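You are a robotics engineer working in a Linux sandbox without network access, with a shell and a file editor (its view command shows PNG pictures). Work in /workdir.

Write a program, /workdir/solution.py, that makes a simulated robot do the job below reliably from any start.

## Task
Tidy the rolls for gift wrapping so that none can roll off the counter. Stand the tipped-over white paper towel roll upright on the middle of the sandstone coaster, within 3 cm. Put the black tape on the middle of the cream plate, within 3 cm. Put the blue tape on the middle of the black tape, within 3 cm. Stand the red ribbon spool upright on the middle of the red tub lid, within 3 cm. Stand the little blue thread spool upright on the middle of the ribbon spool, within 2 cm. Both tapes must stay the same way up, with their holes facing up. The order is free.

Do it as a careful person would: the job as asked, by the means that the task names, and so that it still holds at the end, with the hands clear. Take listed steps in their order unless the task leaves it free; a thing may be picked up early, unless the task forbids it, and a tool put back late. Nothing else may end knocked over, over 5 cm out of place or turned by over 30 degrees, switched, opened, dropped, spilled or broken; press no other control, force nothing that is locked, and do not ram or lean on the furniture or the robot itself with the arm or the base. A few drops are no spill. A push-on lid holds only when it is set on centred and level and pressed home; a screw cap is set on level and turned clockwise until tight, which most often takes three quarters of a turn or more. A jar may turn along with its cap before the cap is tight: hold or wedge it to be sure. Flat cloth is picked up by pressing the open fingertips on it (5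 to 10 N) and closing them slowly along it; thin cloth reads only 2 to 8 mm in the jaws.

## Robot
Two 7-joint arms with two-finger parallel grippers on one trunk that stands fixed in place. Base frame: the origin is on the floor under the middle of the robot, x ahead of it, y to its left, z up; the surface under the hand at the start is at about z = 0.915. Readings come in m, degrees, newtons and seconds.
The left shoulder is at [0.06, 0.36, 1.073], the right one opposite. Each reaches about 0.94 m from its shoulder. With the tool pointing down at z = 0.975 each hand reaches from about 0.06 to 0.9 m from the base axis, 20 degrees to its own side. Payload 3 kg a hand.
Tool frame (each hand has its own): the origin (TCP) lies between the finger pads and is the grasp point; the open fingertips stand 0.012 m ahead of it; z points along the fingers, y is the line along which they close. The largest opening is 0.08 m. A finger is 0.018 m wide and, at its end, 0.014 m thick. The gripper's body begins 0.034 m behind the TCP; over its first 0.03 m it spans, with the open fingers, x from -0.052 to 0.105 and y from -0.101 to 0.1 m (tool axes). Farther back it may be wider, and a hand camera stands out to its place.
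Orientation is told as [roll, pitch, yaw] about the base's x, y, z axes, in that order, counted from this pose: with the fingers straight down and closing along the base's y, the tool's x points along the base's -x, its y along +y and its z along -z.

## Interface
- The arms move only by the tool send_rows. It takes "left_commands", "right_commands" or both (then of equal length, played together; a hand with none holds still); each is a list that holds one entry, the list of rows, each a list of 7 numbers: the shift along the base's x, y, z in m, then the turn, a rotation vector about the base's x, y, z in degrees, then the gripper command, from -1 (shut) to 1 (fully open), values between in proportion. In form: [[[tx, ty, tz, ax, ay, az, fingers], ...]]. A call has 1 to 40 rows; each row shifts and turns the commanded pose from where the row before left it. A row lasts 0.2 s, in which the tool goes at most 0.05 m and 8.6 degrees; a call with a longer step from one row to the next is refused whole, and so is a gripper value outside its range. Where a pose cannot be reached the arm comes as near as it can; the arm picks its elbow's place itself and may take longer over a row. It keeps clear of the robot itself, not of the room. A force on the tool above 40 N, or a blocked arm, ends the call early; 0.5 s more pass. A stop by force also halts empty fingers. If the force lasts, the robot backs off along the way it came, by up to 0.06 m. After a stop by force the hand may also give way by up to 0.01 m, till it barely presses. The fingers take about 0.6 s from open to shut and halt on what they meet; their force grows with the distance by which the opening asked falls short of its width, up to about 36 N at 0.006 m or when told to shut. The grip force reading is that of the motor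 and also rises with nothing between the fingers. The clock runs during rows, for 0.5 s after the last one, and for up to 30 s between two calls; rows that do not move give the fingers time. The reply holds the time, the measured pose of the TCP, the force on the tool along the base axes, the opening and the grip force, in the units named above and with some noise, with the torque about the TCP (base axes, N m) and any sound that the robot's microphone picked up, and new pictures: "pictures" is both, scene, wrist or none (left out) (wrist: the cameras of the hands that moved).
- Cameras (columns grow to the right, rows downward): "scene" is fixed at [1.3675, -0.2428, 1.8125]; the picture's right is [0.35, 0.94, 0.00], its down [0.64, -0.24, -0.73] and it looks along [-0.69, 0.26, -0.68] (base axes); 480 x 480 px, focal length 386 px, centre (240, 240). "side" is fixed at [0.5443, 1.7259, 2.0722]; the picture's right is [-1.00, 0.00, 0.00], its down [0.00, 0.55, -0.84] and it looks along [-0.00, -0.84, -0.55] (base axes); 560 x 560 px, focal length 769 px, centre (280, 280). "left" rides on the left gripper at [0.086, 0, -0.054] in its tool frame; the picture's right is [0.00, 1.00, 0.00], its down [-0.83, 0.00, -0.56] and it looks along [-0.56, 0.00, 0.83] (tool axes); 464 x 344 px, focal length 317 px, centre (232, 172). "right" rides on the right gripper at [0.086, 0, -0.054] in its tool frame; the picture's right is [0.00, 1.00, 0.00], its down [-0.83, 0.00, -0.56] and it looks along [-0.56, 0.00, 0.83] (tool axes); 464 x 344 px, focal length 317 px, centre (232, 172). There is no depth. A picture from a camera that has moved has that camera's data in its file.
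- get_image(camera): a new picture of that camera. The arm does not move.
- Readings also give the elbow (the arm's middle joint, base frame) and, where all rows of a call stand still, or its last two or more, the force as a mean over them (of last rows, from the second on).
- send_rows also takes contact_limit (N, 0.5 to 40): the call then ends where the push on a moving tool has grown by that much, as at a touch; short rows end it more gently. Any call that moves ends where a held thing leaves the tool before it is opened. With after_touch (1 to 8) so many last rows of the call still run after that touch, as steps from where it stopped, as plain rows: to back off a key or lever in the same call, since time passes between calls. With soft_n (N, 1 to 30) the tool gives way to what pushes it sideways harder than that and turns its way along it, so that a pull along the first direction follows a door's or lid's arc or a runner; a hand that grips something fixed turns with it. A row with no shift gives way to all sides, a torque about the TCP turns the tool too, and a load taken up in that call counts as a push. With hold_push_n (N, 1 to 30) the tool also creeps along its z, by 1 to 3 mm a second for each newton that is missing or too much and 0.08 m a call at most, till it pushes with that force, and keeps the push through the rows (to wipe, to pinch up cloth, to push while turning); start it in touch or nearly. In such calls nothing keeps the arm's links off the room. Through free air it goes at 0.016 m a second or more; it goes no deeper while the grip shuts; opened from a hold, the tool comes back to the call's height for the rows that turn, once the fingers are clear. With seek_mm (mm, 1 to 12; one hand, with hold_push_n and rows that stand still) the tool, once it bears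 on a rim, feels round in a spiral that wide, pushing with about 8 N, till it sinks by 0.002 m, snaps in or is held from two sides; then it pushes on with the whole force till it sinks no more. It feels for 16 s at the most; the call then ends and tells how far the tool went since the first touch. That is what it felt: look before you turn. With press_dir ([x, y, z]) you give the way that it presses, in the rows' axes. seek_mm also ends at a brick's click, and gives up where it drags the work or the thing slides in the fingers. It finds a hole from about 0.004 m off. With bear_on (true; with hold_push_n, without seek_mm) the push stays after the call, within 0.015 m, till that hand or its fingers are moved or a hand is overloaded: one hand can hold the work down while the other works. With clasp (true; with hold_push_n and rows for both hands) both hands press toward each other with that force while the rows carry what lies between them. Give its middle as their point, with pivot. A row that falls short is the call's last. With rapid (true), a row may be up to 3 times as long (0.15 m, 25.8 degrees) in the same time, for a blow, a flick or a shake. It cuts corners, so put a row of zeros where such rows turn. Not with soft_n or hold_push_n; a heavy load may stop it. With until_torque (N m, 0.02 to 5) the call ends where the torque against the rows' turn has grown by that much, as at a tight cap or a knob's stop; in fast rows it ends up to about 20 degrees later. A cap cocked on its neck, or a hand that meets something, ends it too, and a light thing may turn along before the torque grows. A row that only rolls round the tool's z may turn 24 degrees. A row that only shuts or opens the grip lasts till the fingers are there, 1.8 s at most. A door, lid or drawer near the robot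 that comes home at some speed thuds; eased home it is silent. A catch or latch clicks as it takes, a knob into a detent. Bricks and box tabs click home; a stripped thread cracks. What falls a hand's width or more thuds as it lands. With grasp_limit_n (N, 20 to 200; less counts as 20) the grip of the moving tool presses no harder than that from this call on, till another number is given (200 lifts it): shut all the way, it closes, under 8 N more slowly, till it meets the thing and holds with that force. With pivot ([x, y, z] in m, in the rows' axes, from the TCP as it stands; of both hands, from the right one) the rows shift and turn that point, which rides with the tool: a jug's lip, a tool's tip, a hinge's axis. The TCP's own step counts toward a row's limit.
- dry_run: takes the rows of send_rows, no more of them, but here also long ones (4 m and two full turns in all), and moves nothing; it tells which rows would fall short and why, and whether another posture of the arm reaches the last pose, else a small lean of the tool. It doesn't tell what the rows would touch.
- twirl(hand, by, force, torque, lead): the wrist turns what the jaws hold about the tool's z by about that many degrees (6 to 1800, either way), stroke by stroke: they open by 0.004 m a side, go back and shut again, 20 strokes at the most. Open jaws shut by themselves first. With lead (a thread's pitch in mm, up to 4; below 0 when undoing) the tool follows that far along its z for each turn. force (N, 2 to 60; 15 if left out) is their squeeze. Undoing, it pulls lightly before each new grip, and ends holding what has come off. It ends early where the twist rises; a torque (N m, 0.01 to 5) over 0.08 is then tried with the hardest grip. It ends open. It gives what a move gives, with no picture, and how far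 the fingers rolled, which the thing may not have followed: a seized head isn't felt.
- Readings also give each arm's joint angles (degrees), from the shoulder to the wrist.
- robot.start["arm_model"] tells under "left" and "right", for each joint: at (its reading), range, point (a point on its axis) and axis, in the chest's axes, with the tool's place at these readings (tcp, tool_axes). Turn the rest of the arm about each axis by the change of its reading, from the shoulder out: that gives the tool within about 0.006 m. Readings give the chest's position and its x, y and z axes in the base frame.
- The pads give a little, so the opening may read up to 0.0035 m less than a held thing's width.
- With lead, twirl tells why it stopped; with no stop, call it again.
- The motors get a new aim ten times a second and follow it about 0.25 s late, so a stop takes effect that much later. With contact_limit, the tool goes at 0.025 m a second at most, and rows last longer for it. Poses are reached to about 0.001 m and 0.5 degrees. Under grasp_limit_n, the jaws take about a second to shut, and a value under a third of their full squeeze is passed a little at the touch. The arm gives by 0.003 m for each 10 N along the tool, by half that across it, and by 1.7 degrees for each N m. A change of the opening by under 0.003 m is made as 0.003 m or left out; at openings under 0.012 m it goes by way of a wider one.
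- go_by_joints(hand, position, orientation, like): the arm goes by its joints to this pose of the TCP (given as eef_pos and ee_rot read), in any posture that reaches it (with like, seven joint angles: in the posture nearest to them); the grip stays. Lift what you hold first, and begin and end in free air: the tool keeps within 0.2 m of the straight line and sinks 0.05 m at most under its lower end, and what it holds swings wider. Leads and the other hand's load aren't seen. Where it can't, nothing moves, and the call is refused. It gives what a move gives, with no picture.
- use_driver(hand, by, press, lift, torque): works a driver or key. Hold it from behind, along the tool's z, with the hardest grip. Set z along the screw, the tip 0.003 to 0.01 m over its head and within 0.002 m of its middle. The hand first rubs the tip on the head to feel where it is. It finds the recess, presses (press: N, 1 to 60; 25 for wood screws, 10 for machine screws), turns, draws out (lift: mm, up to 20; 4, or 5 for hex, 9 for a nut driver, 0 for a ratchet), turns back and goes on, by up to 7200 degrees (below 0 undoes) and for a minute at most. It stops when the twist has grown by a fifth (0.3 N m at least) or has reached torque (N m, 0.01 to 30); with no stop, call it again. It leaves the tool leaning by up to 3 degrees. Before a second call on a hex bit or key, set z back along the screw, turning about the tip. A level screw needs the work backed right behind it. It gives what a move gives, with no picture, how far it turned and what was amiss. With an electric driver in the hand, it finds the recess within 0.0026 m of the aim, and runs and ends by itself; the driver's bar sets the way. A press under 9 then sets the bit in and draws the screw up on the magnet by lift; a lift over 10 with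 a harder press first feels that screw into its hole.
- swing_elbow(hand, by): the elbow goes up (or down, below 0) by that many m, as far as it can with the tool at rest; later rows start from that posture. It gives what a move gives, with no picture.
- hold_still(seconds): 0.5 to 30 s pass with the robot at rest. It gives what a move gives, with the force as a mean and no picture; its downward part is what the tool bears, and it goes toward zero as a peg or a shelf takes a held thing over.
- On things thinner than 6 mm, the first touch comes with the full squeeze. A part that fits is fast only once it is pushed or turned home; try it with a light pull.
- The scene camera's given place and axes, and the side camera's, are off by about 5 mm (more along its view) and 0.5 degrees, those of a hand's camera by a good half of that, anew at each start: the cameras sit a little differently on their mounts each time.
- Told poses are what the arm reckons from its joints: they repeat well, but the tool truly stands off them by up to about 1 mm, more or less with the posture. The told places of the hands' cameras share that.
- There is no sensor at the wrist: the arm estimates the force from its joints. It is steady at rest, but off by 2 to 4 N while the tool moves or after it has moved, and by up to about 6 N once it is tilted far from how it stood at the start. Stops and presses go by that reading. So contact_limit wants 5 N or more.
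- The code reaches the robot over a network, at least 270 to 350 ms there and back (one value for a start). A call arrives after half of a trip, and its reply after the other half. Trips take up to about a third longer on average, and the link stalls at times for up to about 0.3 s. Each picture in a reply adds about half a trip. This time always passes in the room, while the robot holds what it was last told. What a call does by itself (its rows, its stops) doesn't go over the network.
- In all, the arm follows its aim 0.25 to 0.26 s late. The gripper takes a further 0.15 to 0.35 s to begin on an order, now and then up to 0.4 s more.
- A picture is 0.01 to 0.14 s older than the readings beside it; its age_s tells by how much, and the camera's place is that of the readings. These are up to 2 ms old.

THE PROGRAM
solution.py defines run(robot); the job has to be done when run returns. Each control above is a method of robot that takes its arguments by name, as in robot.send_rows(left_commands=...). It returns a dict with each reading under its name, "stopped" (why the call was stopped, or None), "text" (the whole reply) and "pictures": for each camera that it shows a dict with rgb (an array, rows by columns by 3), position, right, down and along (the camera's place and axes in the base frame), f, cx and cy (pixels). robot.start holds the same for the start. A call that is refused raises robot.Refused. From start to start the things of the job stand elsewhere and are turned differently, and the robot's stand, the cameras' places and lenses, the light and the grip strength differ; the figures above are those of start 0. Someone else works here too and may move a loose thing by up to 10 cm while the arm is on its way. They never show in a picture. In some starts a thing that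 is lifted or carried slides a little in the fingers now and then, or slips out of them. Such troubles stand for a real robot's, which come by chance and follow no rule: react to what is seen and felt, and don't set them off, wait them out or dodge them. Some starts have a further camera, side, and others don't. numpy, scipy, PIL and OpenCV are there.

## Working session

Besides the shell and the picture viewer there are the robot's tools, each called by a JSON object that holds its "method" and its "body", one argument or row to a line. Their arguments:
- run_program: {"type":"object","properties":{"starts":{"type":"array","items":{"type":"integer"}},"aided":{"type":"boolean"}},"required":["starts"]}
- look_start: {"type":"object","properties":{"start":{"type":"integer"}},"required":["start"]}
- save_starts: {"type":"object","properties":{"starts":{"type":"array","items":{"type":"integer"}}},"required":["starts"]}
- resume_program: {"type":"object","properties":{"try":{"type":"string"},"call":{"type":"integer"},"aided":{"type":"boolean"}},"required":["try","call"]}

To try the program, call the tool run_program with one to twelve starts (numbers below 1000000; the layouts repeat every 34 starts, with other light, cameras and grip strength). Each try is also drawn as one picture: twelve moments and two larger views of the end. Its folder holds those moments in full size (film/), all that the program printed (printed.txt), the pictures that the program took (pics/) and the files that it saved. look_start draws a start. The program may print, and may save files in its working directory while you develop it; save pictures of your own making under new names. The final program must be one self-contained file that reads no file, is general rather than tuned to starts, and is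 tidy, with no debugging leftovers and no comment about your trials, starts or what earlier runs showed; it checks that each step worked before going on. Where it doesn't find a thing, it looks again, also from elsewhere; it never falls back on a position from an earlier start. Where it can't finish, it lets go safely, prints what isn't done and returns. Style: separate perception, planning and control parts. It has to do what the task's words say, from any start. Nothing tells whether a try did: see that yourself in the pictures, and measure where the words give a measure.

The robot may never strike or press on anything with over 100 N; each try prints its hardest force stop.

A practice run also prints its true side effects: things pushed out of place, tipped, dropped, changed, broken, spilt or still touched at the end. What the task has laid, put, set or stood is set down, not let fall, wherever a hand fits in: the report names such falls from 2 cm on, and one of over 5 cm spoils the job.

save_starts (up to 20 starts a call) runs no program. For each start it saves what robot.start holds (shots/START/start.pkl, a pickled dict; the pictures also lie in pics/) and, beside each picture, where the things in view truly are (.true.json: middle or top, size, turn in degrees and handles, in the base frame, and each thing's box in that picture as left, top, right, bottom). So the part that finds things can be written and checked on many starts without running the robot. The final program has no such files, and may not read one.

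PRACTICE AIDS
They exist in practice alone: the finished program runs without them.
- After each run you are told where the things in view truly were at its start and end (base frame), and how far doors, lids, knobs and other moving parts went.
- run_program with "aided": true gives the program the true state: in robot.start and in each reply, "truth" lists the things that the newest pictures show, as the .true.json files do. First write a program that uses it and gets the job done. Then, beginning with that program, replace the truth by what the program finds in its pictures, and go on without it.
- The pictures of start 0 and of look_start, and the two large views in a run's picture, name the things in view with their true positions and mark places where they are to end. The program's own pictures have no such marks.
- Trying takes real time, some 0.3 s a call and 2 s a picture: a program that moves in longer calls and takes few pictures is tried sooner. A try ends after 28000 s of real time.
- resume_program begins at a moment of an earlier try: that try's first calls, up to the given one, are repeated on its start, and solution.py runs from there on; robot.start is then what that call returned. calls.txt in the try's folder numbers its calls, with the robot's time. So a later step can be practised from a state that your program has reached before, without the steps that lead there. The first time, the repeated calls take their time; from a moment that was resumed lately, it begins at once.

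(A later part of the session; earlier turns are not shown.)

```bash
cd /workdir && wc -c src/* && cat build.sh && cat src/f_plan.py
```

```text
 2532 src/a_common.py
 7212 src/b_camera.py
15922 src/c_things.py
 4020 src/d_relief.py
11081 src/d_sight.py
 6864 src/e_arm.py
23355 src/f_plan.py
 4814 src/g_rig.py
17428 src/h_job.py
93228 total
cat src/[a-z]_*.py > sol.py
if [ "$1" = dev ]; then cat sol.py dev.py > solution.py; fi
if [ "$1" = final ]; then cp sol.py solution.py; fi


# ======================================================================================
# Planning: grasps, set-downs, routes and viewpoints
# ======================================================================================

YAWS = [turn(UP, yaw) for yaw in range(0, 360, 15)]
USUAL_WAYS = 8.    # what two plain routes cost
TIGHT = 55.        # what a grasp costs that may brush against something
TOP_DOWN = 14.     # what it costs to stand the roll on its top
REGRASP = 10.      # what it costs to take a thing a second time
LIFT = 0.05
SAG = 0.033        # how far a load can slide down in the jaws and still hang in them


@dataclass(frozen=True, eq=False)
class Grasp:
    """A pose in which the jaws can shut on a thing, and from how far back they look at it first.

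    At full `stretch` of the arm, the lift has to retrace the way in which the hand came.
    """
    pose: Pose
    cost: float
    look_from: float = 0.10
    pause_at: float = 0.045
    stretch: float = 0.

    def back(self, by):
        return backed(self.pose, by)

    def lifted(self):
        return self.pose.shifted(LIFT * (UP - self.stretch * self.pose.R[:, 2] * [1, 1, 0]))

    def following(self, before, after):
        """The same grasp on a thing that has shifted or, lying, has turned a little."""
        angle = (bearing(after.axis) - bearing(before.axis) + 90) % 180 - 90 if before.lean > 55 else 0.
        spin = turn(UP, angle)
        place = after.centre + spin @ (self.pose.p - before.centre)
        return replace(self, pose=Pose(place, spin @ self.pose.R))


def clear_opening(kind):
    """How wide the jaws open to come to a thing or to leave it."""
    return 0.054 if kind.core else min(FULL_OPENING, 2 * kind.radius + 0.03)


def backed(pose, by):
    return pose.shifted(-by * pose.R[:, 2])


def likeness(a, b):
    """How nearly the palm takes up the same room in two poses, from 0 to 1."""
    first, second = (pose.to_base([[0, -0.1, -0.06], [0, 0.1, -0.06]]) for pose in (a, b))
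    return max(0., 1 - min(np.linalg.norm(first - second), np.linalg.norm(first - second[::-1])) / 0.12)


def tool_axes(closing, down, tilt):
    """Axes that close along one direction and point along another, tilted to raise the camera."""
    return np.c_[np.cross(closing, down), closing, down] @ turn([0, 1, 0], tilt)


def grasps_of(thing, shoulder):
    """A tape is pinched by its wall; the spools and the roll are taken across their bodies."""
    kind = thing.kind
    axis = thing.axis * (1 if thing.axis[2] >= 0 else -1)
    if thing.lean < 55:
        a, b = across(axis)
        rays = [np.cos(angle) * a + np.sin(angle) * b for angle in np.radians(range(0, 360, 20))]
        if kind.core:
            grip = thing.centre + axis * 0.005
            return [Grasp(Pose(grip + ray * (kind.radius - 0.0095), tool_axes(side * ray, -axis, tilt)),
                          abs(tilt) / 12)
                    for ray in rays for side in (-1, 1) for tilt in (-15, 0, 20)]
        # A spool's end would catch on the pads' upper edge if it were taken less deeply.
        grip = thing.centre + axis * (kind.height / 2 - 0.022 if kind is ROLL else 0.0025)
        return [Grasp(Pose(grip, tool_axes(ray, -axis, tilt)), abs(tilt) / 25)
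                for ray in rays for tilt in (-20, -10, 0, 12, 24, 34) + (44,) * (kind is THREAD)]
    if kind.core:
        return []
    closing = unit(np.cross(axis, UP))
    down = np.cross(axis, closing)
    if kind is ROLL:
        grasps = []
        for side, tilt, along in itertools.product((-1, 1), range(-12, 13, 6), np.linspace(-0.1, 0.1, 11)):
            pose = Pose(thing.centre + along * axis - 0.006 * down, tool_axes(side * closing, down, tilt))
            stretch = ramp(gap(pose.p, shoulder), 0.78, 0.84)
            cost = abs(tilt) / 12 + (along / 0.04) ** 2 + 20 * (abs(along) > 0.09)
            grasps.append(Grasp(pose, cost, 0.17 - 0.09 * stretch, 0.06, stretch))
        return grasps
    turns = [(tool_axes(side * closing, down, tilt), along) for side in (-1, 1)
             for tilt in (-34, -28, -20, -10, 20, 35, 45) for along in (-0.006, 0, 0.006)]
    turns += [(tool_axes(side * axis, down, tilt), 0) for side in (-1, 1) for tilt in (-20, 0, 20, 35)]
    return [Grasp(Pose(thing.centre + along * axis - 0.22 * kind.radius * R[:, 2], R), abs(along) / 0.002,
                  0.10, 0.03 + kind.radius) for R, along in turns]


def hooks_of(tape):
    """Paths on which the shut fingers dip into a tape's hole, draw it along the counter and leave it."""
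    paths = []
    for angle, side, tilt in itertools.product(range(0, 360, 15), (-1, 1), (-22, 0, 25, 38)):
        ray = heading(angle)
        R = tool_axes(side * np.cross(UP, ray), -UP, tilt)
        inside = Pose(tape.seat + ray * (tape.kind.core - 0.022) + 0.005 * R[:, 2], R)
        if R[:, 2] @ ray < 0.01:
            out = inside.shifted(0.08 * ray)
            paths.append([backed(inside, 0.06), inside, out, backed(out, 0.06)])
    return paths


def cheapest(costs, sorts, count, alike):
    """The indices of so many of the cheapest options that are not barred, few of them of one sort."""
    kept, taken = [], collections.Counter()
    for k in np.argsort(costs):
        taken[sorts[k]] += 1
        if costs[k] < BARRED and taken[sorts[k]] <= alike:
            kept.append(k)
    return kept[:count]


def rested_on(pose, load, seat, axis=None):
    """The pose in which the load rests on the seat, with its axis turned the shortest way.

    Unless an axis is given, the load stands or lies, whichever it is nearer to.
    """
    now = pose.R @ load.axis
    if axis is None:
        axis = unit(now * (UP if load.out_of_tool(pose).lean < 55 else 1 - UP))
    lever = np.cross(now, axis)
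    R = turn(unit(lever), np.degrees(np.arctan2(np.linalg.norm(lever), now @ axis))) @ pose.R
    return Pose(seat + UP * replace(load, axis=axis).half_height - R @ load.centre, R)


def set_downs(pose, load, seat, as_it_is=False):
    """The poses in which a load can be let go: upright, or else lying if it lies in the jaws."""
    axes = [None] if as_it_is or load.out_of_tool(pose).lean < 55 else [UP, -UP]
    options = [rested_on(pose, load, seat, axis) for axis in axes]
    return [Pose(seat + spin @ (option.p - seat), spin @ option.R)
            for option in options if option.R[2, 2] < 0.25 for spin in YAWS]


def ways_between(start, goal, laden):
    """Paths that rise, pass a waypoint and come down again. With a load they may also rise late."""
    shift, swing = start.step_to(goal)
    angle, aside = np.linalg.norm(swing), np.cross(UP, unit(shift * [1, 1, 0]))
    turned = [angle / 2] + ([angle / 2 - 180] + [0.] * laden) * int(angle > 50)
    late = 1 - 0.22 / (gap(start.p, goal.p) + 1e-6)
    parts = (0.5, late) if laden and shift[2] > 0.03 and late > 0.3 else (0.5,)
    low, high = sorted((start.p[2], goal.p[2]))
    paths = []
    for floor, rise, detour, by, part in itertools.product(
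            (low, high), (0., 0.04, 0.09, 0.15, 0.22, 0.3), (0., -0.1, 0.1, -0.22, 0.22), turned, parts):
        level = floor + rise
        first, last = (pose.at_height(max(level, pose.p[2])) for pose in (start, goal))
        middle = start.p + part * shift + detour * aside
        middle[2] = level if laden else (first.p[2] + last.p[2]) / 2
        firsts = [first] + [start.shifted(UP * 0.03)] * int(laden and level > start.p[2] + 0.08)
        waypoint = Pose(middle, turn(unit(swing), by) @ start.R)
        lasts = [last] + [goal.shifted(0.15 * unit((middle - goal.p) * [1, 1, 0]))] * int(
            laden and level < goal.p[2] - 0.03 and gap(middle, goal.p) > 0.18)
        paths += [[start, first, waypoint, last, goal] for first in firsts for last in lasts]
    return paths


def facing(hand, point):
    """Poses high over the counter in which this hand's camera looks at the point."""
    for x, y, z in itertools.product(np.arange(0.28, 0.9, 0.12), np.arange(-0.16, 0.72, 0.12), (1.36, 1.48)):
        eye = np.array([x, SIDE[hand] * y, z])
        ray = unit(point - eye)
        for roll in range(0, 360, 60):
            R = tool_axes(turn(ray, roll) @ unit(np.cross(UP, ray) + [0, 1e-6, 0]), ray, CAMERA_LEAN)
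            if R[2, 2] < -0.75 and np.linalg.norm(point - eye) < 0.9:
                yield Pose(eye - R @ CAMERA_PLACE, R)


def surface(load):
    """Points on a held thing, in the tool frame."""
    rims = load.rims(count=8)
    parts = np.linspace(0, 1, 2 + int(load.kind.height / 0.06))
    return np.concatenate([rims[:8] + part * (rims[8:] - rims[:8]) for part in parts])


def along_paths(paths, steps):
    """Places and tool axes along paths (equally long lists of poses), so many for each leg."""
    P = np.array([[pose.p for pose in path] for path in paths])
    R = np.array([[pose.R for pose in path] for path in paths])
    places, turns = [], []
    for leg, count in enumerate(steps):
        swing = Rotation.from_matrix(R[:, leg + 1] @ R[:, leg].swapaxes(1, 2)).as_rotvec()
        for part in np.arange(1, count + 1) / count:
            places.append(P[:, leg] + part * (P[:, leg + 1] - P[:, leg]))
            turns.append(Rotation.from_rotvec(part * swing).as_matrix() @ R[:, leg])
    return np.stack(places, axis=1), np.stack(turns, axis=1)


@dataclass(frozen=True, eq=False)
class Plan:
    """How one hand takes a thing and where it lets go of it."""
    cost: float
    hand: str
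    grasp: Grasp
    release: Pose


class Planner:
    """Chooses among ways to move by playing them through on the arms' models."""

    def __init__(self, rig, clutter, things):
        self.rig, self.clutter, self.things = rig, clutter, things
        self.failed_grasps = []

    def crowding(self, hand, points, radii, ignore=()):
        """The cost of having these balls (any shape by balls by 3) near to anything."""
        room = self.clutter.distance(points) - radii
        cost = closeness(room, 0.035, 6, -0.022) + 3000 * np.clip(0.006 - room.min(axis=-1), 0, 0.03)
        cost += closeness(points[..., 2] - COUNTER_Z - radii, 0.012, 1, -0.001)
        gaps = [(distance_from(thing, points) - radii).min(axis=-1)
                for thing in [*self.things.values(), self.rig.held(other(hand))]
                if thing and thing.kind not in ignore]
        cost += closeness(np.stack(gaps, axis=-1), 0.025, 5, -0.002) if gaps else 0
        return cost + near_arm(points, radii, *self.rig.balls(other(hand)))

    def danger_below(self, points, goal):
        """How bad it would be if a load slipped here: over clutter, other things or the edge."""
        over_edge = ramp(self.clutter.relief.front - points[..., 0], -0.02, 0.02)
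        danger = (self.clutter.height(points) > 0.03) + 2 * over_edge
        for thing in self.things.values():
            if gap(thing.centre, goal) > thing.kind.radius:
                danger += distance_from(thing, points * [1, 1, 0] + UP * thing.centre[2]) < 0.01
        return danger

    def floor_under(self, thing):
        """The height of the highest seat under the thing's middle."""
        return max((base.seat[2] for base in self.things.values()
                    if base.kind is not thing.kind and gap(base.centre, thing.centre) < base.kind.radius),
                   default=COUNTER_Z)

    def posture_cost(self, hand, q, opening, ignore=()):
        """The cost of the arm's being in these postures (any shape by 7)."""
        arm, flat = self.rig.arms[hand], q.reshape(-1, 7)
        parts = [self.crowding(hand, *arm.balls(part, opening), ignore)
                 for part in np.array_split(flat, len(flat) // 1500 + 1)]
        return np.concatenate(parts).reshape(q.shape[:-1]) + arm.strain(q)

    def reach(self, hand, q, paths, steps, checked, opening, ignore=()):
        """The end postures of paths, and their cost by the last `checked` steps.

        The way there is left to `route`, which may also turn the wrist the other way round.
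        """
        arm = self.rig.arms[hand]
        start = np.broadcast_to(q, (len(paths), 7))
        postures, misses = arm.follow(start, *along_paths(paths, steps))
        low, high = arm.limits[6]
        rolled = postures[:, -checked:].copy()
        rolled[..., 6] -= 2 * np.pi * np.round((rolled[:, -1:, 6] - (low + high) / 2) / (2 * np.pi))
        postures[..., 6] = (low + high) / 2
        cost = (np.minimum(0.5 * arm.strain(postures).max(axis=1), 25)
                + BARRED * (misses[:, -checked:].max(axis=1) > 0.003)
                + 0.4 * np.linalg.norm(rolled[:, -1] - start, axis=1))
        hopeful = cost < max(BARRED / 2, cost.min() + 1)
        cost[hopeful] += self.posture_cost(hand, rolled[hopeful], opening, ignore).max(axis=1)
        cost[~hopeful] += BARRED
        return rolled, cost

    def route(self, hand, goal, opening, load=None, start=None, q=None):
        """The cheapest way to a pose: (cost, waypoints, end posture). A load is carried low."""
        start = start or self.rig.pose(hand)
        q = self.rig.posture(hand) if q is None else q
        paths, ignore = ways_between(start, goal, bool(load)), (load.kind,) if load else ()
        places, turns = along_paths([[start] + path for path in paths], (1, 3, 9, 9, 3))
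        postures, misses = self.rig.arms[hand].follow(np.tile(q, (len(paths), 1)), places, turns)
        costs = self.posture_cost(hand, postures, opening, ignore) + BARRED * (misses > 0.006)
        lengths = np.linalg.norm(np.diff(places, axis=1), axis=2)
        total = 2 * lengths.sum(axis=1) + 0.3 * np.linalg.norm(np.diff(postures, axis=1), axis=2).sum(axis=1)
        if load:
            points = places[:, :, None] + surface(load) @ turns.swapaxes(2, 3)
            costs += self.crowding(hand, points, 0.003, ignore)
            costs += np.minimum(self.crowding(hand, points - SAG * UP, 0, ignore), 30)
            danger = self.danger_below(points, goal.to_base(load.centre))
            fall = points[..., 2].min(axis=2) - COUNTER_Z + 0.15 * (danger.max(axis=2) + danger.mean(axis=2))
            total += 40 * np.sum(fall[:, 1:] * (lengths + 0.005), axis=1)
        # Where the hand is now cannot be helped: at first, only what gets worse counts.
        costs = np.maximum(costs - costs[:, :1] * np.interp(np.arange(costs.shape[1]), (7, 9), (1, 0)), 0)
        total += costs.max(axis=1) + costs.mean(axis=1)
        best = np.argmin(total)
        return total[best], paths[best][1:], postures[best, -1]

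    def retreat(self, hand, by):
        """Where an empty hand can draw back to by about this much, or None."""
        pose = self.rig.pose(hand)
        inward = unit(self.rig.arms[hand].shoulder - pose.p)
        goals = [backed(pose, by), backed(pose, by / 2).shifted(UP * by), pose.shifted(UP * by),
                 pose.shifted((UP / 2 + inward) * by)]
        _, costs = self.reach(hand, self.rig.posture(hand), [[pose, goal] for goal in goals], (2,), 2,
                              self.rig.opening(hand))
        return goals[np.argmin(costs + [0, 2, 4, 3])] if costs.min() < BARRED else None

    def releases(self, hand, grips, seat, opening, as_it_is):
        """For (pose, posture, load) in `grips`, rows of (cost, index of the grip, release)."""
        options = [(index, release) for index, (pose, _, load) in enumerate(grips)
                   for release in set_downs(pose, load, seat, as_it_is)]
        if not options:
            return []
        paths = [[grips[index][0], release.shifted(UP * LIFT), release, backed(release, 0.08)]
                 for index, release in options]
        starts = np.array([grips[index][1] for index, _ in options])
        _, costs = self.reach(hand, starts, paths, (8, 1, 2), 4, opening, (grips[0][2].kind,))
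        if grips[0][2].kind is ROLL:
            costs += [TOP_DOWN * (release.R[2] @ grips[index][2].axis < -0.5) for index, release in options]
        return [(cost, *option) for cost, option in zip(costs, options)]

    def best_release(self, hand, seat, as_it_is=False):
        """Where to let go of what the hand holds: (cost, release, waypoints to just above it)."""
        load = self.rig.loads[hand]
        options = self.releases(hand, [(self.rig.pose(hand), self.rig.posture(hand), load)], seat,
                                clear_opening(load.kind), as_it_is)
        tried = [(2 * BARRED, None, None)]
        for cost, _, release in sorted(options, key=lambda option: option[0])[:5]:
            way_cost, way, _ = self.route(hand, release.shifted(UP * LIFT), self.rig.opening(hand), load)
            tried.append((cost + way_cost, release, way))
        return min(tried, key=lambda option: option[0])

    def plans(self, hand, thing, seat, as_it_is):
        """This hand's pairs of a grasp and a release, costed without the ways to and between them."""
        grasps = grasps_of(thing, self.rig.arms[hand].shoulder)
        if not grasps:
            return
        start, q, opening = self.rig.pose(hand), self.rig.posture(hand), clear_opening(thing.kind)
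        paths = [[start, grasp.back(grasp.look_from), grasp.back(grasp.pause_at), grasp.pose, grasp.lifted()]
                 for grasp in grasps]
        postures, costs = self.reach(hand, q, paths, (10, 1, 1, 1), 4, opening, (thing.kind,))
        failed = [pose for place, pose in self.failed_grasps if gap(place, thing.centre) < 0.02]
        costs += [grasp.cost + 80 * sum(likeness(grasp.pose, pose) for pose in failed) for grasp in grasps]
        loads = [thing.into_tool(grasp.pose) for grasp in grasps]
        holds = [tuple(np.round(np.r_[load.centre, load.axis], 3)) for load in loads]
        kept = cheapest(costs, holds, 60, 9)
        grips = [(paths[k][-1], postures[k, -1], loads[k]) for k in kept]
        for cost, index, release in self.releases(hand, grips, seat, opening, as_it_is):
            grasp = replace(grasps[kept[index]], cost=costs[kept[index]])
            top_heavy = max(0., seat[2] + thing.kind.height / 2 - release.p[2]) / 0.01
            yield Plan(cost + grasp.cost + top_heavy, hand, grasp, release)

    def transfer(self, thing, seat, as_it_is=False):
        """The best plan for taking a thing and standing it on the seat, or None."""
        options = [plan for hand in HANDS for plan in self.plans(hand, thing, seat, as_it_is)]
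        best, least = None, BARRED
        for k in cheapest([plan.cost for plan in options], [plan.grasp for plan in options], 10, 2):
            plan = options[k]
            if plan.cost + USUAL_WAYS < least and (cost := plan.cost + self.ways_cost(plan, thing)) < least:
                best, least = replace(plan, cost=cost), cost
        return best

    def ways_cost(self, plan, thing):
        """The cost of a plan's two routes: to the thing, and with it to its place."""
        grasp, hand = plan.grasp, plan.hand
        above, raised = grasp.back(grasp.look_from), grasp.lifted()
        cost, _, q = self.route(hand, above, clear_opening(thing.kind))
        down_and_up = along_paths([[above, grasp.pose, raised]], (3, 1))
        q = self.rig.arms[hand].follow(q[None], *down_and_up)[0][0, -1]
        opening, load = 0. if thing.kind.core else 2 * thing.kind.radius, thing.into_tool(grasp.pose)
        return cost + self.route(hand, plan.release.shifted(UP * LIFT), opening, load, raised, q)[0]

    def stopover(self, thing, seat, direct):
        """A plan and a spot for standing a lying thing up near the robot first, if that is easier."""
        if thing.lean > 55 and direct.cost > 1.5 * USUAL_WAYS + REGRASP:
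            for spot in self.free_spots(thing.kind, np.r_[0.5, seat[1], COUNTER_Z]):
                plan = self.transfer(thing, spot)
                if plan and plan.cost + REGRASP < direct.cost:
                    return plan, spot
        return None, None

    def way_out(self, tape):
        """The best hand and path for drawing a tape out of a corner, or None."""
        if not tape.kind.core or tape.lean > 10 or self.floor_under(tape) > COUNTER_Z:
            return None
        paths, options = hooks_of(tape), []
        rims = np.array([tape.rims() + path[2].p - path[1].p + 0.015 * UP for path in paths])
        for hand in HANDS:
            whole = [[self.rig.pose(hand)] + path for path in paths]
            _, costs = self.reach(hand, self.rig.posture(hand), whole, (10, 1, 2, 1), 5, 0., (tape.kind,))
            costs += 2 * self.crowding(hand, rims, 0., (tape.kind,))
            costs += BARRED * (rims[..., 0].min(axis=1) < self.clutter.relief.front)
            options.append((costs.min(), hand, paths[np.argmin(costs)]))
        cost, hand, path = min(options, key=lambda option: option[0])
        return (hand, path) if cost < 2 * TIGHT else None

    def viewpoint(self, hand, target, seen_from=()):
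        """A pose from which this hand's camera sees the target, or None.

        It leaves the other hand room to draw back, and keeps away from places tried before.
        """
        poses = list(facing(hand, target.centre))
        if not poses:
            return None
        paths = [[self.rig.pose(hand), pose] for pose in poses]
        ends, cost = self.reach(hand, self.rig.posture(hand), paths, (10,), 1, FULL_OPENING)
        eyes = np.array([pose.to_base(CAMERA_PLACE) for pose in poses])
        rims = target.rims(count=6)
        sight = rims + np.linspace(0.12, 0.9, 16)[:, None, None] * (eyes[:, None, None] - rims)
        hidden = self.clutter.distance(sight) < -0.01
        centres, sizes = self.rig.balls(other(hand))
        cost += near_arm(*self.rig.arms[hand].balls(ends[:, 0], FULL_OPENING),
                         centres - 0.1 * self.rig.pose(other(hand)).R[:, 2], sizes)
        for centre, size in zip(centres, sizes):
            hidden |= dot(sight - centre, sight - centre) < size ** 2
        distances = np.linalg.norm(eyes - target.centre, axis=1)
        slants = np.linalg.norm((eyes - target.centre)[:, :2], axis=1) / distances
        cost += 25 * hidden.any(axis=1).mean(axis=1) + 15 * distances + 20 * np.maximum(0, 0.35 - slants)
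        for origin in seen_from:
            cost += 80 * np.maximum(0, 0.3 - np.linalg.norm(eyes - origin, axis=1))
        return next((poses[k] for k in np.argsort(cost)[:4]
                     if cost[k] < BARRED and self.route(hand, poses[k], FULL_OPENING)[0] < BARRED), None)

    def free_spots(self, kind, near):
        """A few places on the open counter where a thing can be stood for a while, best first."""
        relief = self.clutter.relief
        inland = ndimage.distance_transform_edt(ndimage.binary_closing(relief.counter)) * relief.grid.cell
        spots = relief.grid.place(np.argwhere(inland > kind.radius + 0.02))
        spots = np.c_[spots, np.full(len(spots), COUNTER_Z)]
        raised = spots + 0.02 * UP
        gaps = [distance_from(thing, raised) for thing in self.things.values() if thing.kind is not kind]
        room = np.min(gaps + [self.clutter.distance(raised) - 0.03], axis=0) - kind.radius
        cost = (np.linalg.norm(spots - near, axis=1) + 4 * np.maximum(0, 0.08 - room)
                + 2 * np.maximum(0, spots[:, 0] - 0.65) + BARRED * (room < 0.02))
        chosen = []
        while len(chosen) < 3 and len(cost) and cost.min() < BARRED:
            chosen.append(spots[np.argmin(cost)])
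            cost[np.linalg.norm(spots - chosen[-1], axis=1) < 0.12] = BARRED
        return chosen
```

```bash
cd /workdir && cat src/g_rig.py src/h_job.py
```

```text
# ======================================================================================
# Control: moving the arms and the jaws
# ======================================================================================

class Setback(Exception):
    """A step did not work out; the job looks again and starts the step anew."""


class Rig:
    """The robot, with its last readings and what each hand holds (in its tool frame)."""
    FREE, LADEN, CAREFUL = (0.04, 7.), (0.026, 5.5), (0.015, 3.)

    def __init__(self, robot):
        self.robot, self.reading = robot, robot.start
        chest = np.array(robot.start['chest position']), np.array(robot.start['chest axes'])
        self.arms = {hand: Arm(robot.start['arm_model'][hand], *chest) for hand in HANDS}
        self.jaws = dict.fromkeys(HANDS, FULL_OPENING)
        self.loads = dict.fromkeys(HANDS)

    def pose(self, hand):
        return Pose.from_reading(self.reading[f'{hand}_eef_pos'], self.reading[f'{hand}_ee_rot'])

    def posture(self, hand):
        return np.radians(self.reading[f'{hand}_joint angles'])

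    def opening(self, hand):
        return self.reading[f'{hand}_grip_width']

    def held(self, hand):
        """What this hand holds, in the base frame, or None."""
        return self.loads[hand] and self.loads[hand].out_of_tool(self.pose(hand))

    def balls(self, hand):
        (centres,), radii = self.arms[hand].balls(self.posture(hand)[None], self.opening(hand))
        return centres, radii

    def row(self, hand, shift=(0, 0, 0), swing=(0, 0, 0)):
        return [float(value) for value in (*shift, *swing, 2 * self.jaws[hand] / FULL_OPENING - 1)]

    def rows(self, hand, waypoints, pace, least=0):
        rows = []
        for a, b in zip([self.pose(hand)] + waypoints, waypoints):
            shift, swing = a.step_to(b)
            need = max(np.linalg.norm(shift) / pace[0], np.linalg.norm(swing) / pace[1])
            count = max(least, int(np.ceil(need)) if need > 0.01 else 0)
            rows += [self.row(hand, shift / count, swing / count) for _ in range(count)]
        return rows

    def send(self, commands, **options):
        """Play rows for one hand or both. Returns why they were stopped, or None."""
        for first in range(0, max(map(len, commands.values())), 40):
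            call = {f'{hand}_commands': [rows[first:first + 40]] for hand, rows in commands.items()}
            self.reading = self.robot.send_rows(**call, **options)
            if self.reading['stopped']:
                return self.reading['stopped']
        return None

    def move(self, hand, waypoints, pace=None):
        """Move through free air, and make sure of having arrived with the load still in hand."""
        pace = pace or (self.LADEN if self.loads[hand] else self.FREE)
        stopped = self.send({hand: self.rows(hand, waypoints, pace)})
        self.check_load(hand)
        shift, swing = self.pose(hand).step_to(waypoints[-1])
        if stopped or np.linalg.norm(shift) > 0.015 or np.linalg.norm(swing) > 6:
            raise Setback(f'the {hand} hand did not arrive ({stopped or "out of reach"})')

    def move_both(self, goals):
        count = max(len(self.rows(hand, [goal], self.FREE)) for hand, goal in goals.items())
        return self.send({hand: self.rows(hand, [goal], self.FREE, count) for hand, goal in goals.items()})

    def feel(self, hand, goal, force):
        """Move gently to the goal or to a touch. Returns whether it was a touch."""
        stopped = self.send({hand: self.rows(hand, [goal], (0.004, 2.))}, contact_limit=force)
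        self.check_load(hand)
        return bool(stopped)

    def ease_in(self, hand, goal):
        """Move gently to the goal. Returns False if something is in the way."""
        return not self.feel(hand, goal, 8) or np.linalg.norm(self.pose(hand).p - goal.p) < 0.005

    def set_jaws(self, hand, opening):
        self.jaws[hand] = opening
        self.send({hand: [self.row(hand)]})

    def fits(self, hand, load):
        """Whether the jaws stand as far apart as this load is wide between them."""
        kind = load.kind
        width = kind.radius - kind.core + 0.003 if kind.core else 2 * (kind.wound_radius or kind.radius)
        width = kind.height if abs(load.axis[1]) > 0.7 else width
        return -0.3 * width - 0.002 < self.opening(hand) - width < 0.007

    def is_empty(self, hand):
        return self.opening(hand) < 0.004

    def check_load(self, hand):
        load = self.loads[hand]
        if load and ('left the tool' in str(self.reading['stopped']) or self.is_empty(hand)):
            raise Setback(f'the {load.kind.name} slipped')

    def raise_elbow(self, hand):
        try:
            self.reading = self.robot.swing_elbow(hand=hand, by=0.3)
        except self.robot.Refused:
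            pass


# ======================================================================================
# The job
# ======================================================================================

@dataclass(frozen=True)
class Step:
    kind: Kind
    base: Kind
    tolerance: float

    def __str__(self):
        return f'the {self.kind.name} upright on the middle of the {self.base.name}'


PILES = ((Step(BLACK_TAPE, PLATE, 0.03), Step(BLUE_TAPE, BLACK_TAPE, 0.03)),
         (Step(RIBBON, LID, 0.03), Step(THREAD, RIBBON, 0.02)),
         (Step(ROLL, COASTER, 0.03),))
STEPS = sum(PILES, ())
ATTEMPTS = 8

# Poses (x, y, z, pitch, yaw) of the left hand; the right hand takes their mirror images.
SURVEY = ((0.44, 0.21, 1.40, 20, -10), (0.43, 0.58, 1.40, 20, 0), (0.58, 0.64, 1.36, 15, -65),
          (0.77, 0.58, 1.34, 38, -145), (0.79, 0.28, 1.35, 38, -172), (0.60, 0.42, 1.36, 10, -110),
          (0.56, 0.22, 1.36, 5, -30))
REST = (0.40, 0.52, 1.36, 10, 0)
COUNTER_MIDDLE, COUNTER_EXTENT = np.array([0.62, 0., COUNTER_Z]), (0.42, 0.8)


def mirrored(hand, x, y, z, pitch, yaw):
    return Pose.from_reading([x, SIDE[hand] * y, z], [0, pitch, SIDE[hand] * yaw])


class Job:
    """Ties perception, planning and control together."""

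    def __init__(self, robot):
        self.rig = Rig(robot)
        self.cameras, self.scene = Cameras(self.rig), Scene(self.rig)
        self.things, self.lost = self.scene.things, self.scene.lost
        self.planner, self.dropped = None, set()

    # ---- Looking -----------------------------------------------------------------------

    def sweep(self, take):
        """Shots of the whole counter, taken with both hands well above everything on it."""
        self.rig.move_both({hand: self.rig.pose(hand).at_height(1.35) for hand in HANDS})
        shots = []
        for pose in SURVEY:
            self.rig.move_both({hand: mirrored(hand, *pose) for hand in HANDS})
            shots += [take(hand) for hand in HANDS]
        self.rig.move_both({hand: mirrored(hand, *REST) for hand in HANDS})
        for hand in HANDS:
            self.rig.raise_elbow(hand)
        return shots + [take(camera) for camera in self.cameras.fixed]

    def survey(self):
        shots = self.cameras.calibrated(self.sweep(self.cameras.raw))
        from_hands = [shot for shot in shots if shot.camera in HANDS]
        for kind in (PLATE, COASTER, LID) + MOVABLE:
            self.scene.find(kind, from_hands, COUNTER_MIDDLE, COUNTER_EXTENT)
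        self.planner = Planner(self.rig, Clutter(Relief(shots, self.things.values())), self.things)

    def turn_to(self, target, hands=HANDS, seen_from=()):
        """Point the camera of the nearer of these hands at the target. Returns that hand, in a list."""
        for hand in sorted(hands, key=lambda hand: -SIDE[hand] * target.centre[1]):
            pose = self.planner.viewpoint(hand, target, seen_from)
            if pose:
                self.go(hand, pose)
                return [hand]
        return []

    def find_again(self, kind):
        """Look for a thing from several sides of where it should be, and then everywhere."""
        shots, found = [], None
        if kind in self.things:
            spot = self.things[kind]
            for extent in (None, 0.16, 0.32):
                shots += self.cameras.take(self.turn_to(spot, seen_from=[shot.origin for shot in shots]))
                if extent and (found := self.scene.find(kind, shots, spot.centre, extent)):
                    break
        if not found:
            self.rest()
            shots += self.sweep(self.cameras.take_one)
            if not self.scene.find(kind, shots, COUNTER_MIDDLE, COUNTER_EXTENT):
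                raise Setback(f'the {kind.name} is nowhere to be seen')
        self.scene.look_closely(kind, shots)

    def sight(self, kind, cameras):
        """Where a thing is now, or None. If it has moved, it is followed for as long as it still does."""
        misses = 0
        for _ in range(8):
            before = self.things[kind]
            seen = self.scene.track(kind, self.cameras.take(cameras))
            misses += not seen
            if misses > 1 or seen and gap(seen.centre, before.centre) < 0.006:
                break
        return seen

    def still_at(self, base, seat, tolerance, watcher):
        """Whether the base under a load is where it was. If it is hidden, the free hand looks again."""
        seen = self.sight(base, self.cameras.names)
        if not seen:
            self.turn_to(self.things[base], [watcher], [self.rig.pose(watcher).to_base(CAMERA_PLACE)])
            seen = self.sight(base, self.cameras.names)
        if not seen:
            raise Setback(f'the {base.name} is not where it was')
        return gap(seen.seat, seat) < tolerance

    # ---- Moving ------------------------------------------------------------------------

    def go(self, hand, pose):
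        cost, waypoints, _ = self.planner.route(hand, pose, FULL_OPENING)
        if cost > BARRED:
            raise Setback(f'the {hand} hand has no clear way')
        self.rig.move(hand, waypoints)

    def rest(self, hands=HANDS):
        for hand in sorted(hands, key=lambda hand: -self.rig.pose(hand).p[2]):
            pose = mirrored(hand, *REST)
            if np.linalg.norm(self.rig.pose(hand).p - pose.p) > 0.02:
                self.rig.move(hand, self.planner.route(hand, pose, FULL_OPENING)[1])
                self.rig.raise_elbow(hand)

    def approach(self, hand, kind, grasp):
        """Come up to a thing while watching it. Returns the grasp as last aimed; None if it has moved."""
        planned = self.things[kind]
        self.rig.jaws[hand] = clear_opening(kind)
        self.go(hand, grasp.back(grasp.look_from))
        for distance in (grasp.pause_at, grasp.pause_at - 0.008):
            seen = self.sight(kind, [hand] + self.cameras.fixed * (kind is ROLL))
            aimed = grasp.following(planned, seen or planned)
            shift, swing = grasp.pose.step_to(aimed.pose)
            if not seen or np.linalg.norm(shift) > 0.015 or np.linalg.norm(swing) > 8:
                return None
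            self.rig.move(hand, [aimed.back(distance)], self.rig.CAREFUL)
        return aimed

    def grip(self, hand, kind, pose):
        """Go in and shut the jaws. Returns whether they hold the thing."""
        rig = self.rig
        if not rig.ease_in(hand, pose):
            return False
        rig.set_jaws(hand, 0.)
        if rig.fits(hand, self.things[kind].into_tool(rig.pose(hand))):
            return True
        rig.set_jaws(hand, clear_opening(kind))
        return False

    def pick(self, hand, kind, grasp):
        """Take a thing and lift it. After a miss it is looked for again, and taken in another way."""
        rig, place = self.rig, self.things[kind].centre
        aimed = self.approach(hand, kind, grasp)
        if not (aimed and self.grip(hand, kind, aimed.pose)):
            self.lost.add(kind)
            self.planner.failed_grasps.append((place, grasp.pose))
            rig.move(hand, [(aimed or grasp).back(grasp.look_from)], rig.CAREFUL)
            raise Setback(f'the {kind.name} is not {"between the jaws" if aimed else "where it was"}')
        rig.loads[hand] = self.things.pop(kind).into_tool(rig.pose(hand))
        rig.move(hand, [aimed.lifted()], rig.CAREFUL)

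    def draw_out(self, thing):
        """Hook a tape by its hole and draw it into the open. Returns False if there is no way."""
        way = self.planner.way_out(thing)
        if not way:
            return False
        rig, (hand, (above, inside, out, _)) = self.rig, way
        rig.jaws[hand] = 0.
        self.go(hand, above)
        self.lost.add(thing.kind)
        for _ in range(3 if rig.ease_in(hand, inside) else 0):
            if rig.ease_in(hand, out):
                break
        rig.move(hand, [backed(rig.pose(hand), 0.06)], rig.CAREFUL)
        rig.set_jaws(hand, FULL_OPENING)
        return True

    def has_turned(self, hand):
        """Whether a roll that is held from the side has turned in the jaws. Aslant, it would fall over."""
        rig, load = self.rig, self.rig.loads[hand]
        if load.kind is ROLL and abs(load.axis[0]) > 0.9:
            seen = turned_in_jaws(self.cameras.take_one(hand), rig.pose(hand), load, rig.opening(hand))
            rig.loads[hand] = seen or load
        return rig.loads[hand] is not load

    def carry(self, hand, seat, as_it_is=False):
        """Bring the load to a little above the seat. Returns False if there is no way."""
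        self.rest([other(hand)])
        for look_after in (True, True, False):
            cost, _, waypoints = self.planner.best_release(hand, seat, as_it_is)
            if cost > BARRED:
                return False
            self.rig.move(hand, waypoints)
            if not (look_after and self.has_turned(hand)):
                return True

    def over(self, hand, seat, height):
        """The hand's pose with the load at this height over the seat."""
        return rested_on(self.rig.pose(hand), self.rig.loads[hand], seat).shifted(UP * height)

    def line_up(self, hand, base):
        """Bring the load close over the middle of the base, wherever that is by then."""
        for tolerance in (0.01, 0.013, 0.016, 0.019):
            seat = self.things[base].seat
            if not self.carry(hand, seat):
                raise Setback(f'the {base.name} cannot be reached with this grasp')
            self.turn_to(self.things[base], [other(hand)])
            if self.still_at(base, seat, tolerance, other(hand)):
                self.rig.feel(hand, self.over(hand, seat, 0.018), 6)
                if self.still_at(base, seat, tolerance, other(hand)):
                    return seat
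                self.rig.move(hand, [self.over(hand, seat, LIFT)], self.rig.CAREFUL)
        raise Setback(f'the {base.name} keeps moving')

    def set_down(self, hand, seat):
        """Lower the load until it is felt to stand, let go and draw back."""
        rig, load, down = self.rig, self.rig.loads[hand], self.over(hand, seat, 0)
        for _ in range(3):
            before = rig.pose(hand).p[2]
            if not rig.feel(hand, down.shifted(-UP * 0.016), 6):
                rig.move(hand, [down.shifted(UP * LIFT)], rig.CAREFUL)
                raise Setback(f'nothing was felt under the {load.kind.name}')
            height = rig.pose(hand).p[2]
            if height < down.p[2] + 0.003 or before - height < 0.003:
                break
        self.dropped.discard(load.kind)
        self.let_go(hand, load.out_of_tool(down))

    def let_go(self, hand, thing):
        """Open the jaws on the thing, which is then in doubt until it is seen, and draw back."""
        rig, kind = self.rig, thing.kind
        rig.loads[hand], self.things[kind] = None, thing
        self.lost.add(kind)
        rig.set_jaws(hand, clear_opening(kind))
        for by in (0.014, 0.046):
            rig.move(hand, [backed(rig.pose(hand), by)], rig.CAREFUL)
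        if farther := self.planner.retreat(hand, 0.06):
            rig.move(hand, [farther], rig.LADEN)

    def spare_places(self, thing, near):
        """Pairs of a spot on the open counter and whether a lying thing is to stay lying there."""
        spots = self.planner.free_spots(thing.kind, near)
        return [(spot, as_it_is) for as_it_is in (False, True)[:1 + (thing.lean > 55)] for spot in spots]

    def put_aside(self, hand, places=None):
        held = self.rig.held(hand)
        for spot, as_it_is in places or self.spare_places(held, held.centre):
            if self.carry(hand, spot, as_it_is):
                return self.set_down(hand, spot)
        raise Setback(f'there is no room for the {held.kind.name}')

    def lower_anywhere(self, hand):
        """Lower the load where it is until it is felt to rest on something."""
        held = self.rig.held(hand)
        self.rig.feel(hand, self.over(hand, np.r_[held.centre[:2], COUNTER_Z], -0.02), 6)
        self.dropped.add(held.kind)
        self.let_go(hand, self.rig.held(hand))

    def give_up_load(self, hand):
        """Open a hand whose load is gone. What fell has to be set down properly, wherever it landed."""
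        held = self.rig.held(hand)
        self.dropped.add(held.kind)
        height = self.planner.floor_under(held) + held.half_height
        self.let_go(hand, replace(held, centre=np.r_[held.centre[:2], height]))

    def free_hands(self):
        """Leave no hand holding anything, nor shut after its load has slipped out."""
        for hand, way in itertools.product(HANDS, (self.put_aside, self.lower_anywhere, self.give_up_load)):
            if self.rig.loads[hand]:
                self.rig.set_jaws(hand, 0.)
                self.guarded(self.give_up_load if self.rig.is_empty(hand) else way, hand)

    # ---- Deciding ----------------------------------------------------------------------

    def guarded(self, action, *arguments):
        """Run an action. Whatever goes wrong in it is told, and the job goes on from there."""
        try:
            action(*arguments)
        except Exception as trouble:
            print(f'{self.rig.reading["time_s"]:.0f} s: {trouble}')

    def done(self, step):
        thing, base = self.things.get(step.kind), self.things.get(step.base)
        return bool(thing and base and not self.lost & {step.kind, step.base} and thing.lean < 10
                    and rests_on(thing, base) and gap(thing.centre, base.centre) < 0.7 * step.tolerance)

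    def in_the_way(self, step):
        """A thing that has to go first, because it lies on the one to be moved or on its place."""
        seat = self.things[step.base].seat
        goal = Thing(step.kind, seat + UP * step.kind.height / 2)
        others = [thing for kind, thing in self.things.items()
                  if kind in MOVABLE and kind not in (step.kind, step.base)]
        blocking = self.scene.pile_on(self.things[step.kind]) + [
            thing for thing in others if thing.centre[2] > seat[2]
            and distance_from(goal, np.r_[thing.rims(), [thing.centre]]).min() < 0]
        return max(blocking, key=lambda thing: thing.centre[2], default=None)

    def move_aside(self, thing, toward):
        for place in self.spare_places(thing, toward):
            plan = self.planner.transfer(thing, *place)
            if plan:
                self.pick(plan.hand, thing.kind, plan.grasp)
                return self.put_aside(plan.hand, [place])
        self.lost.add(thing.kind)
        if not self.draw_out(thing):
            raise Setback(f'there is no way to move the {thing.kind.name}')

    def attempt(self, step):
        """Carry out a step, or else move the thing that hinders it."""
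        for kind in (step.base, step.kind):
            if kind in self.lost:
                self.find_again(kind)
        if self.done(step) and step.kind not in self.dropped:
            return
        thing, base = self.things[step.kind], self.things[step.base]
        self.rest()
        blocker = self.in_the_way(step)
        if blocker:
            return self.move_aside(blocker, blocker.centre)
        plan = self.planner.transfer(thing, base.seat)
        if not plan:
            return self.move_aside(thing, (thing.centre + base.centre) / 2)
        if plan.grasp.cost > TIGHT and self.draw_out(thing):
            return
        easier, spot = self.planner.stopover(thing, base.seat, plan)
        if easier:
            self.pick(easier.hand, step.kind, easier.grasp)
            return self.put_aside(easier.hand, [(spot, False)])
        self.pick(plan.hand, step.kind, plan.grasp)
        self.set_down(plan.hand, self.line_up(plan.hand, step.base))
        self.scene.confirm(step.kind, self.cameras.take(HANDS))

    def inspect(self):
        """Look at each finished pile once more, from the top down."""
        self.rest()
        for pile in PILES:
            steps = [step for step in pile if self.done(step)]
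            if not steps:
                continue
            shots = self.cameras.take(self.turn_to(self.things[steps[-1].kind]) + self.cameras.fixed)
            for step in steps:
                if step.kind.radius < 0.9 * step.base.radius:
                    self.scene.track(step.base, shots)
            self.scene.confirm(steps[-1].kind, shots)
        self.rest()

    def next_step(self, tries):
        """The first step that is not done, unless it or the one that it builds on was given up."""
        for pile in PILES:
            step = next((step for step in pile if not self.done(step)
                         or step.kind in self.dropped and tries[step] < ATTEMPTS / 2), None)
            if step and tries[step] < ATTEMPTS:
                return step
        return None

    def work(self):
        """Go on until a last look at the piles leaves nothing that can still be done."""
        self.survey()
        tries, inspected = dict.fromkeys(STEPS, 0), False
        while (step := self.next_step(tries)) or not inspected:
            inspected = step is None
            if step:
                tries[step] += 1
                self.guarded(self.attempt, step)
            else:
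                self.guarded(self.inspect)
            self.free_hands()
        self.guarded(self.rest)


def run(robot):
    job = Job(robot)
    job.guarded(job.work)
    for step in STEPS:
        print(f'{"Done" if job.done(step) else "NOT done"}: {step}')
```

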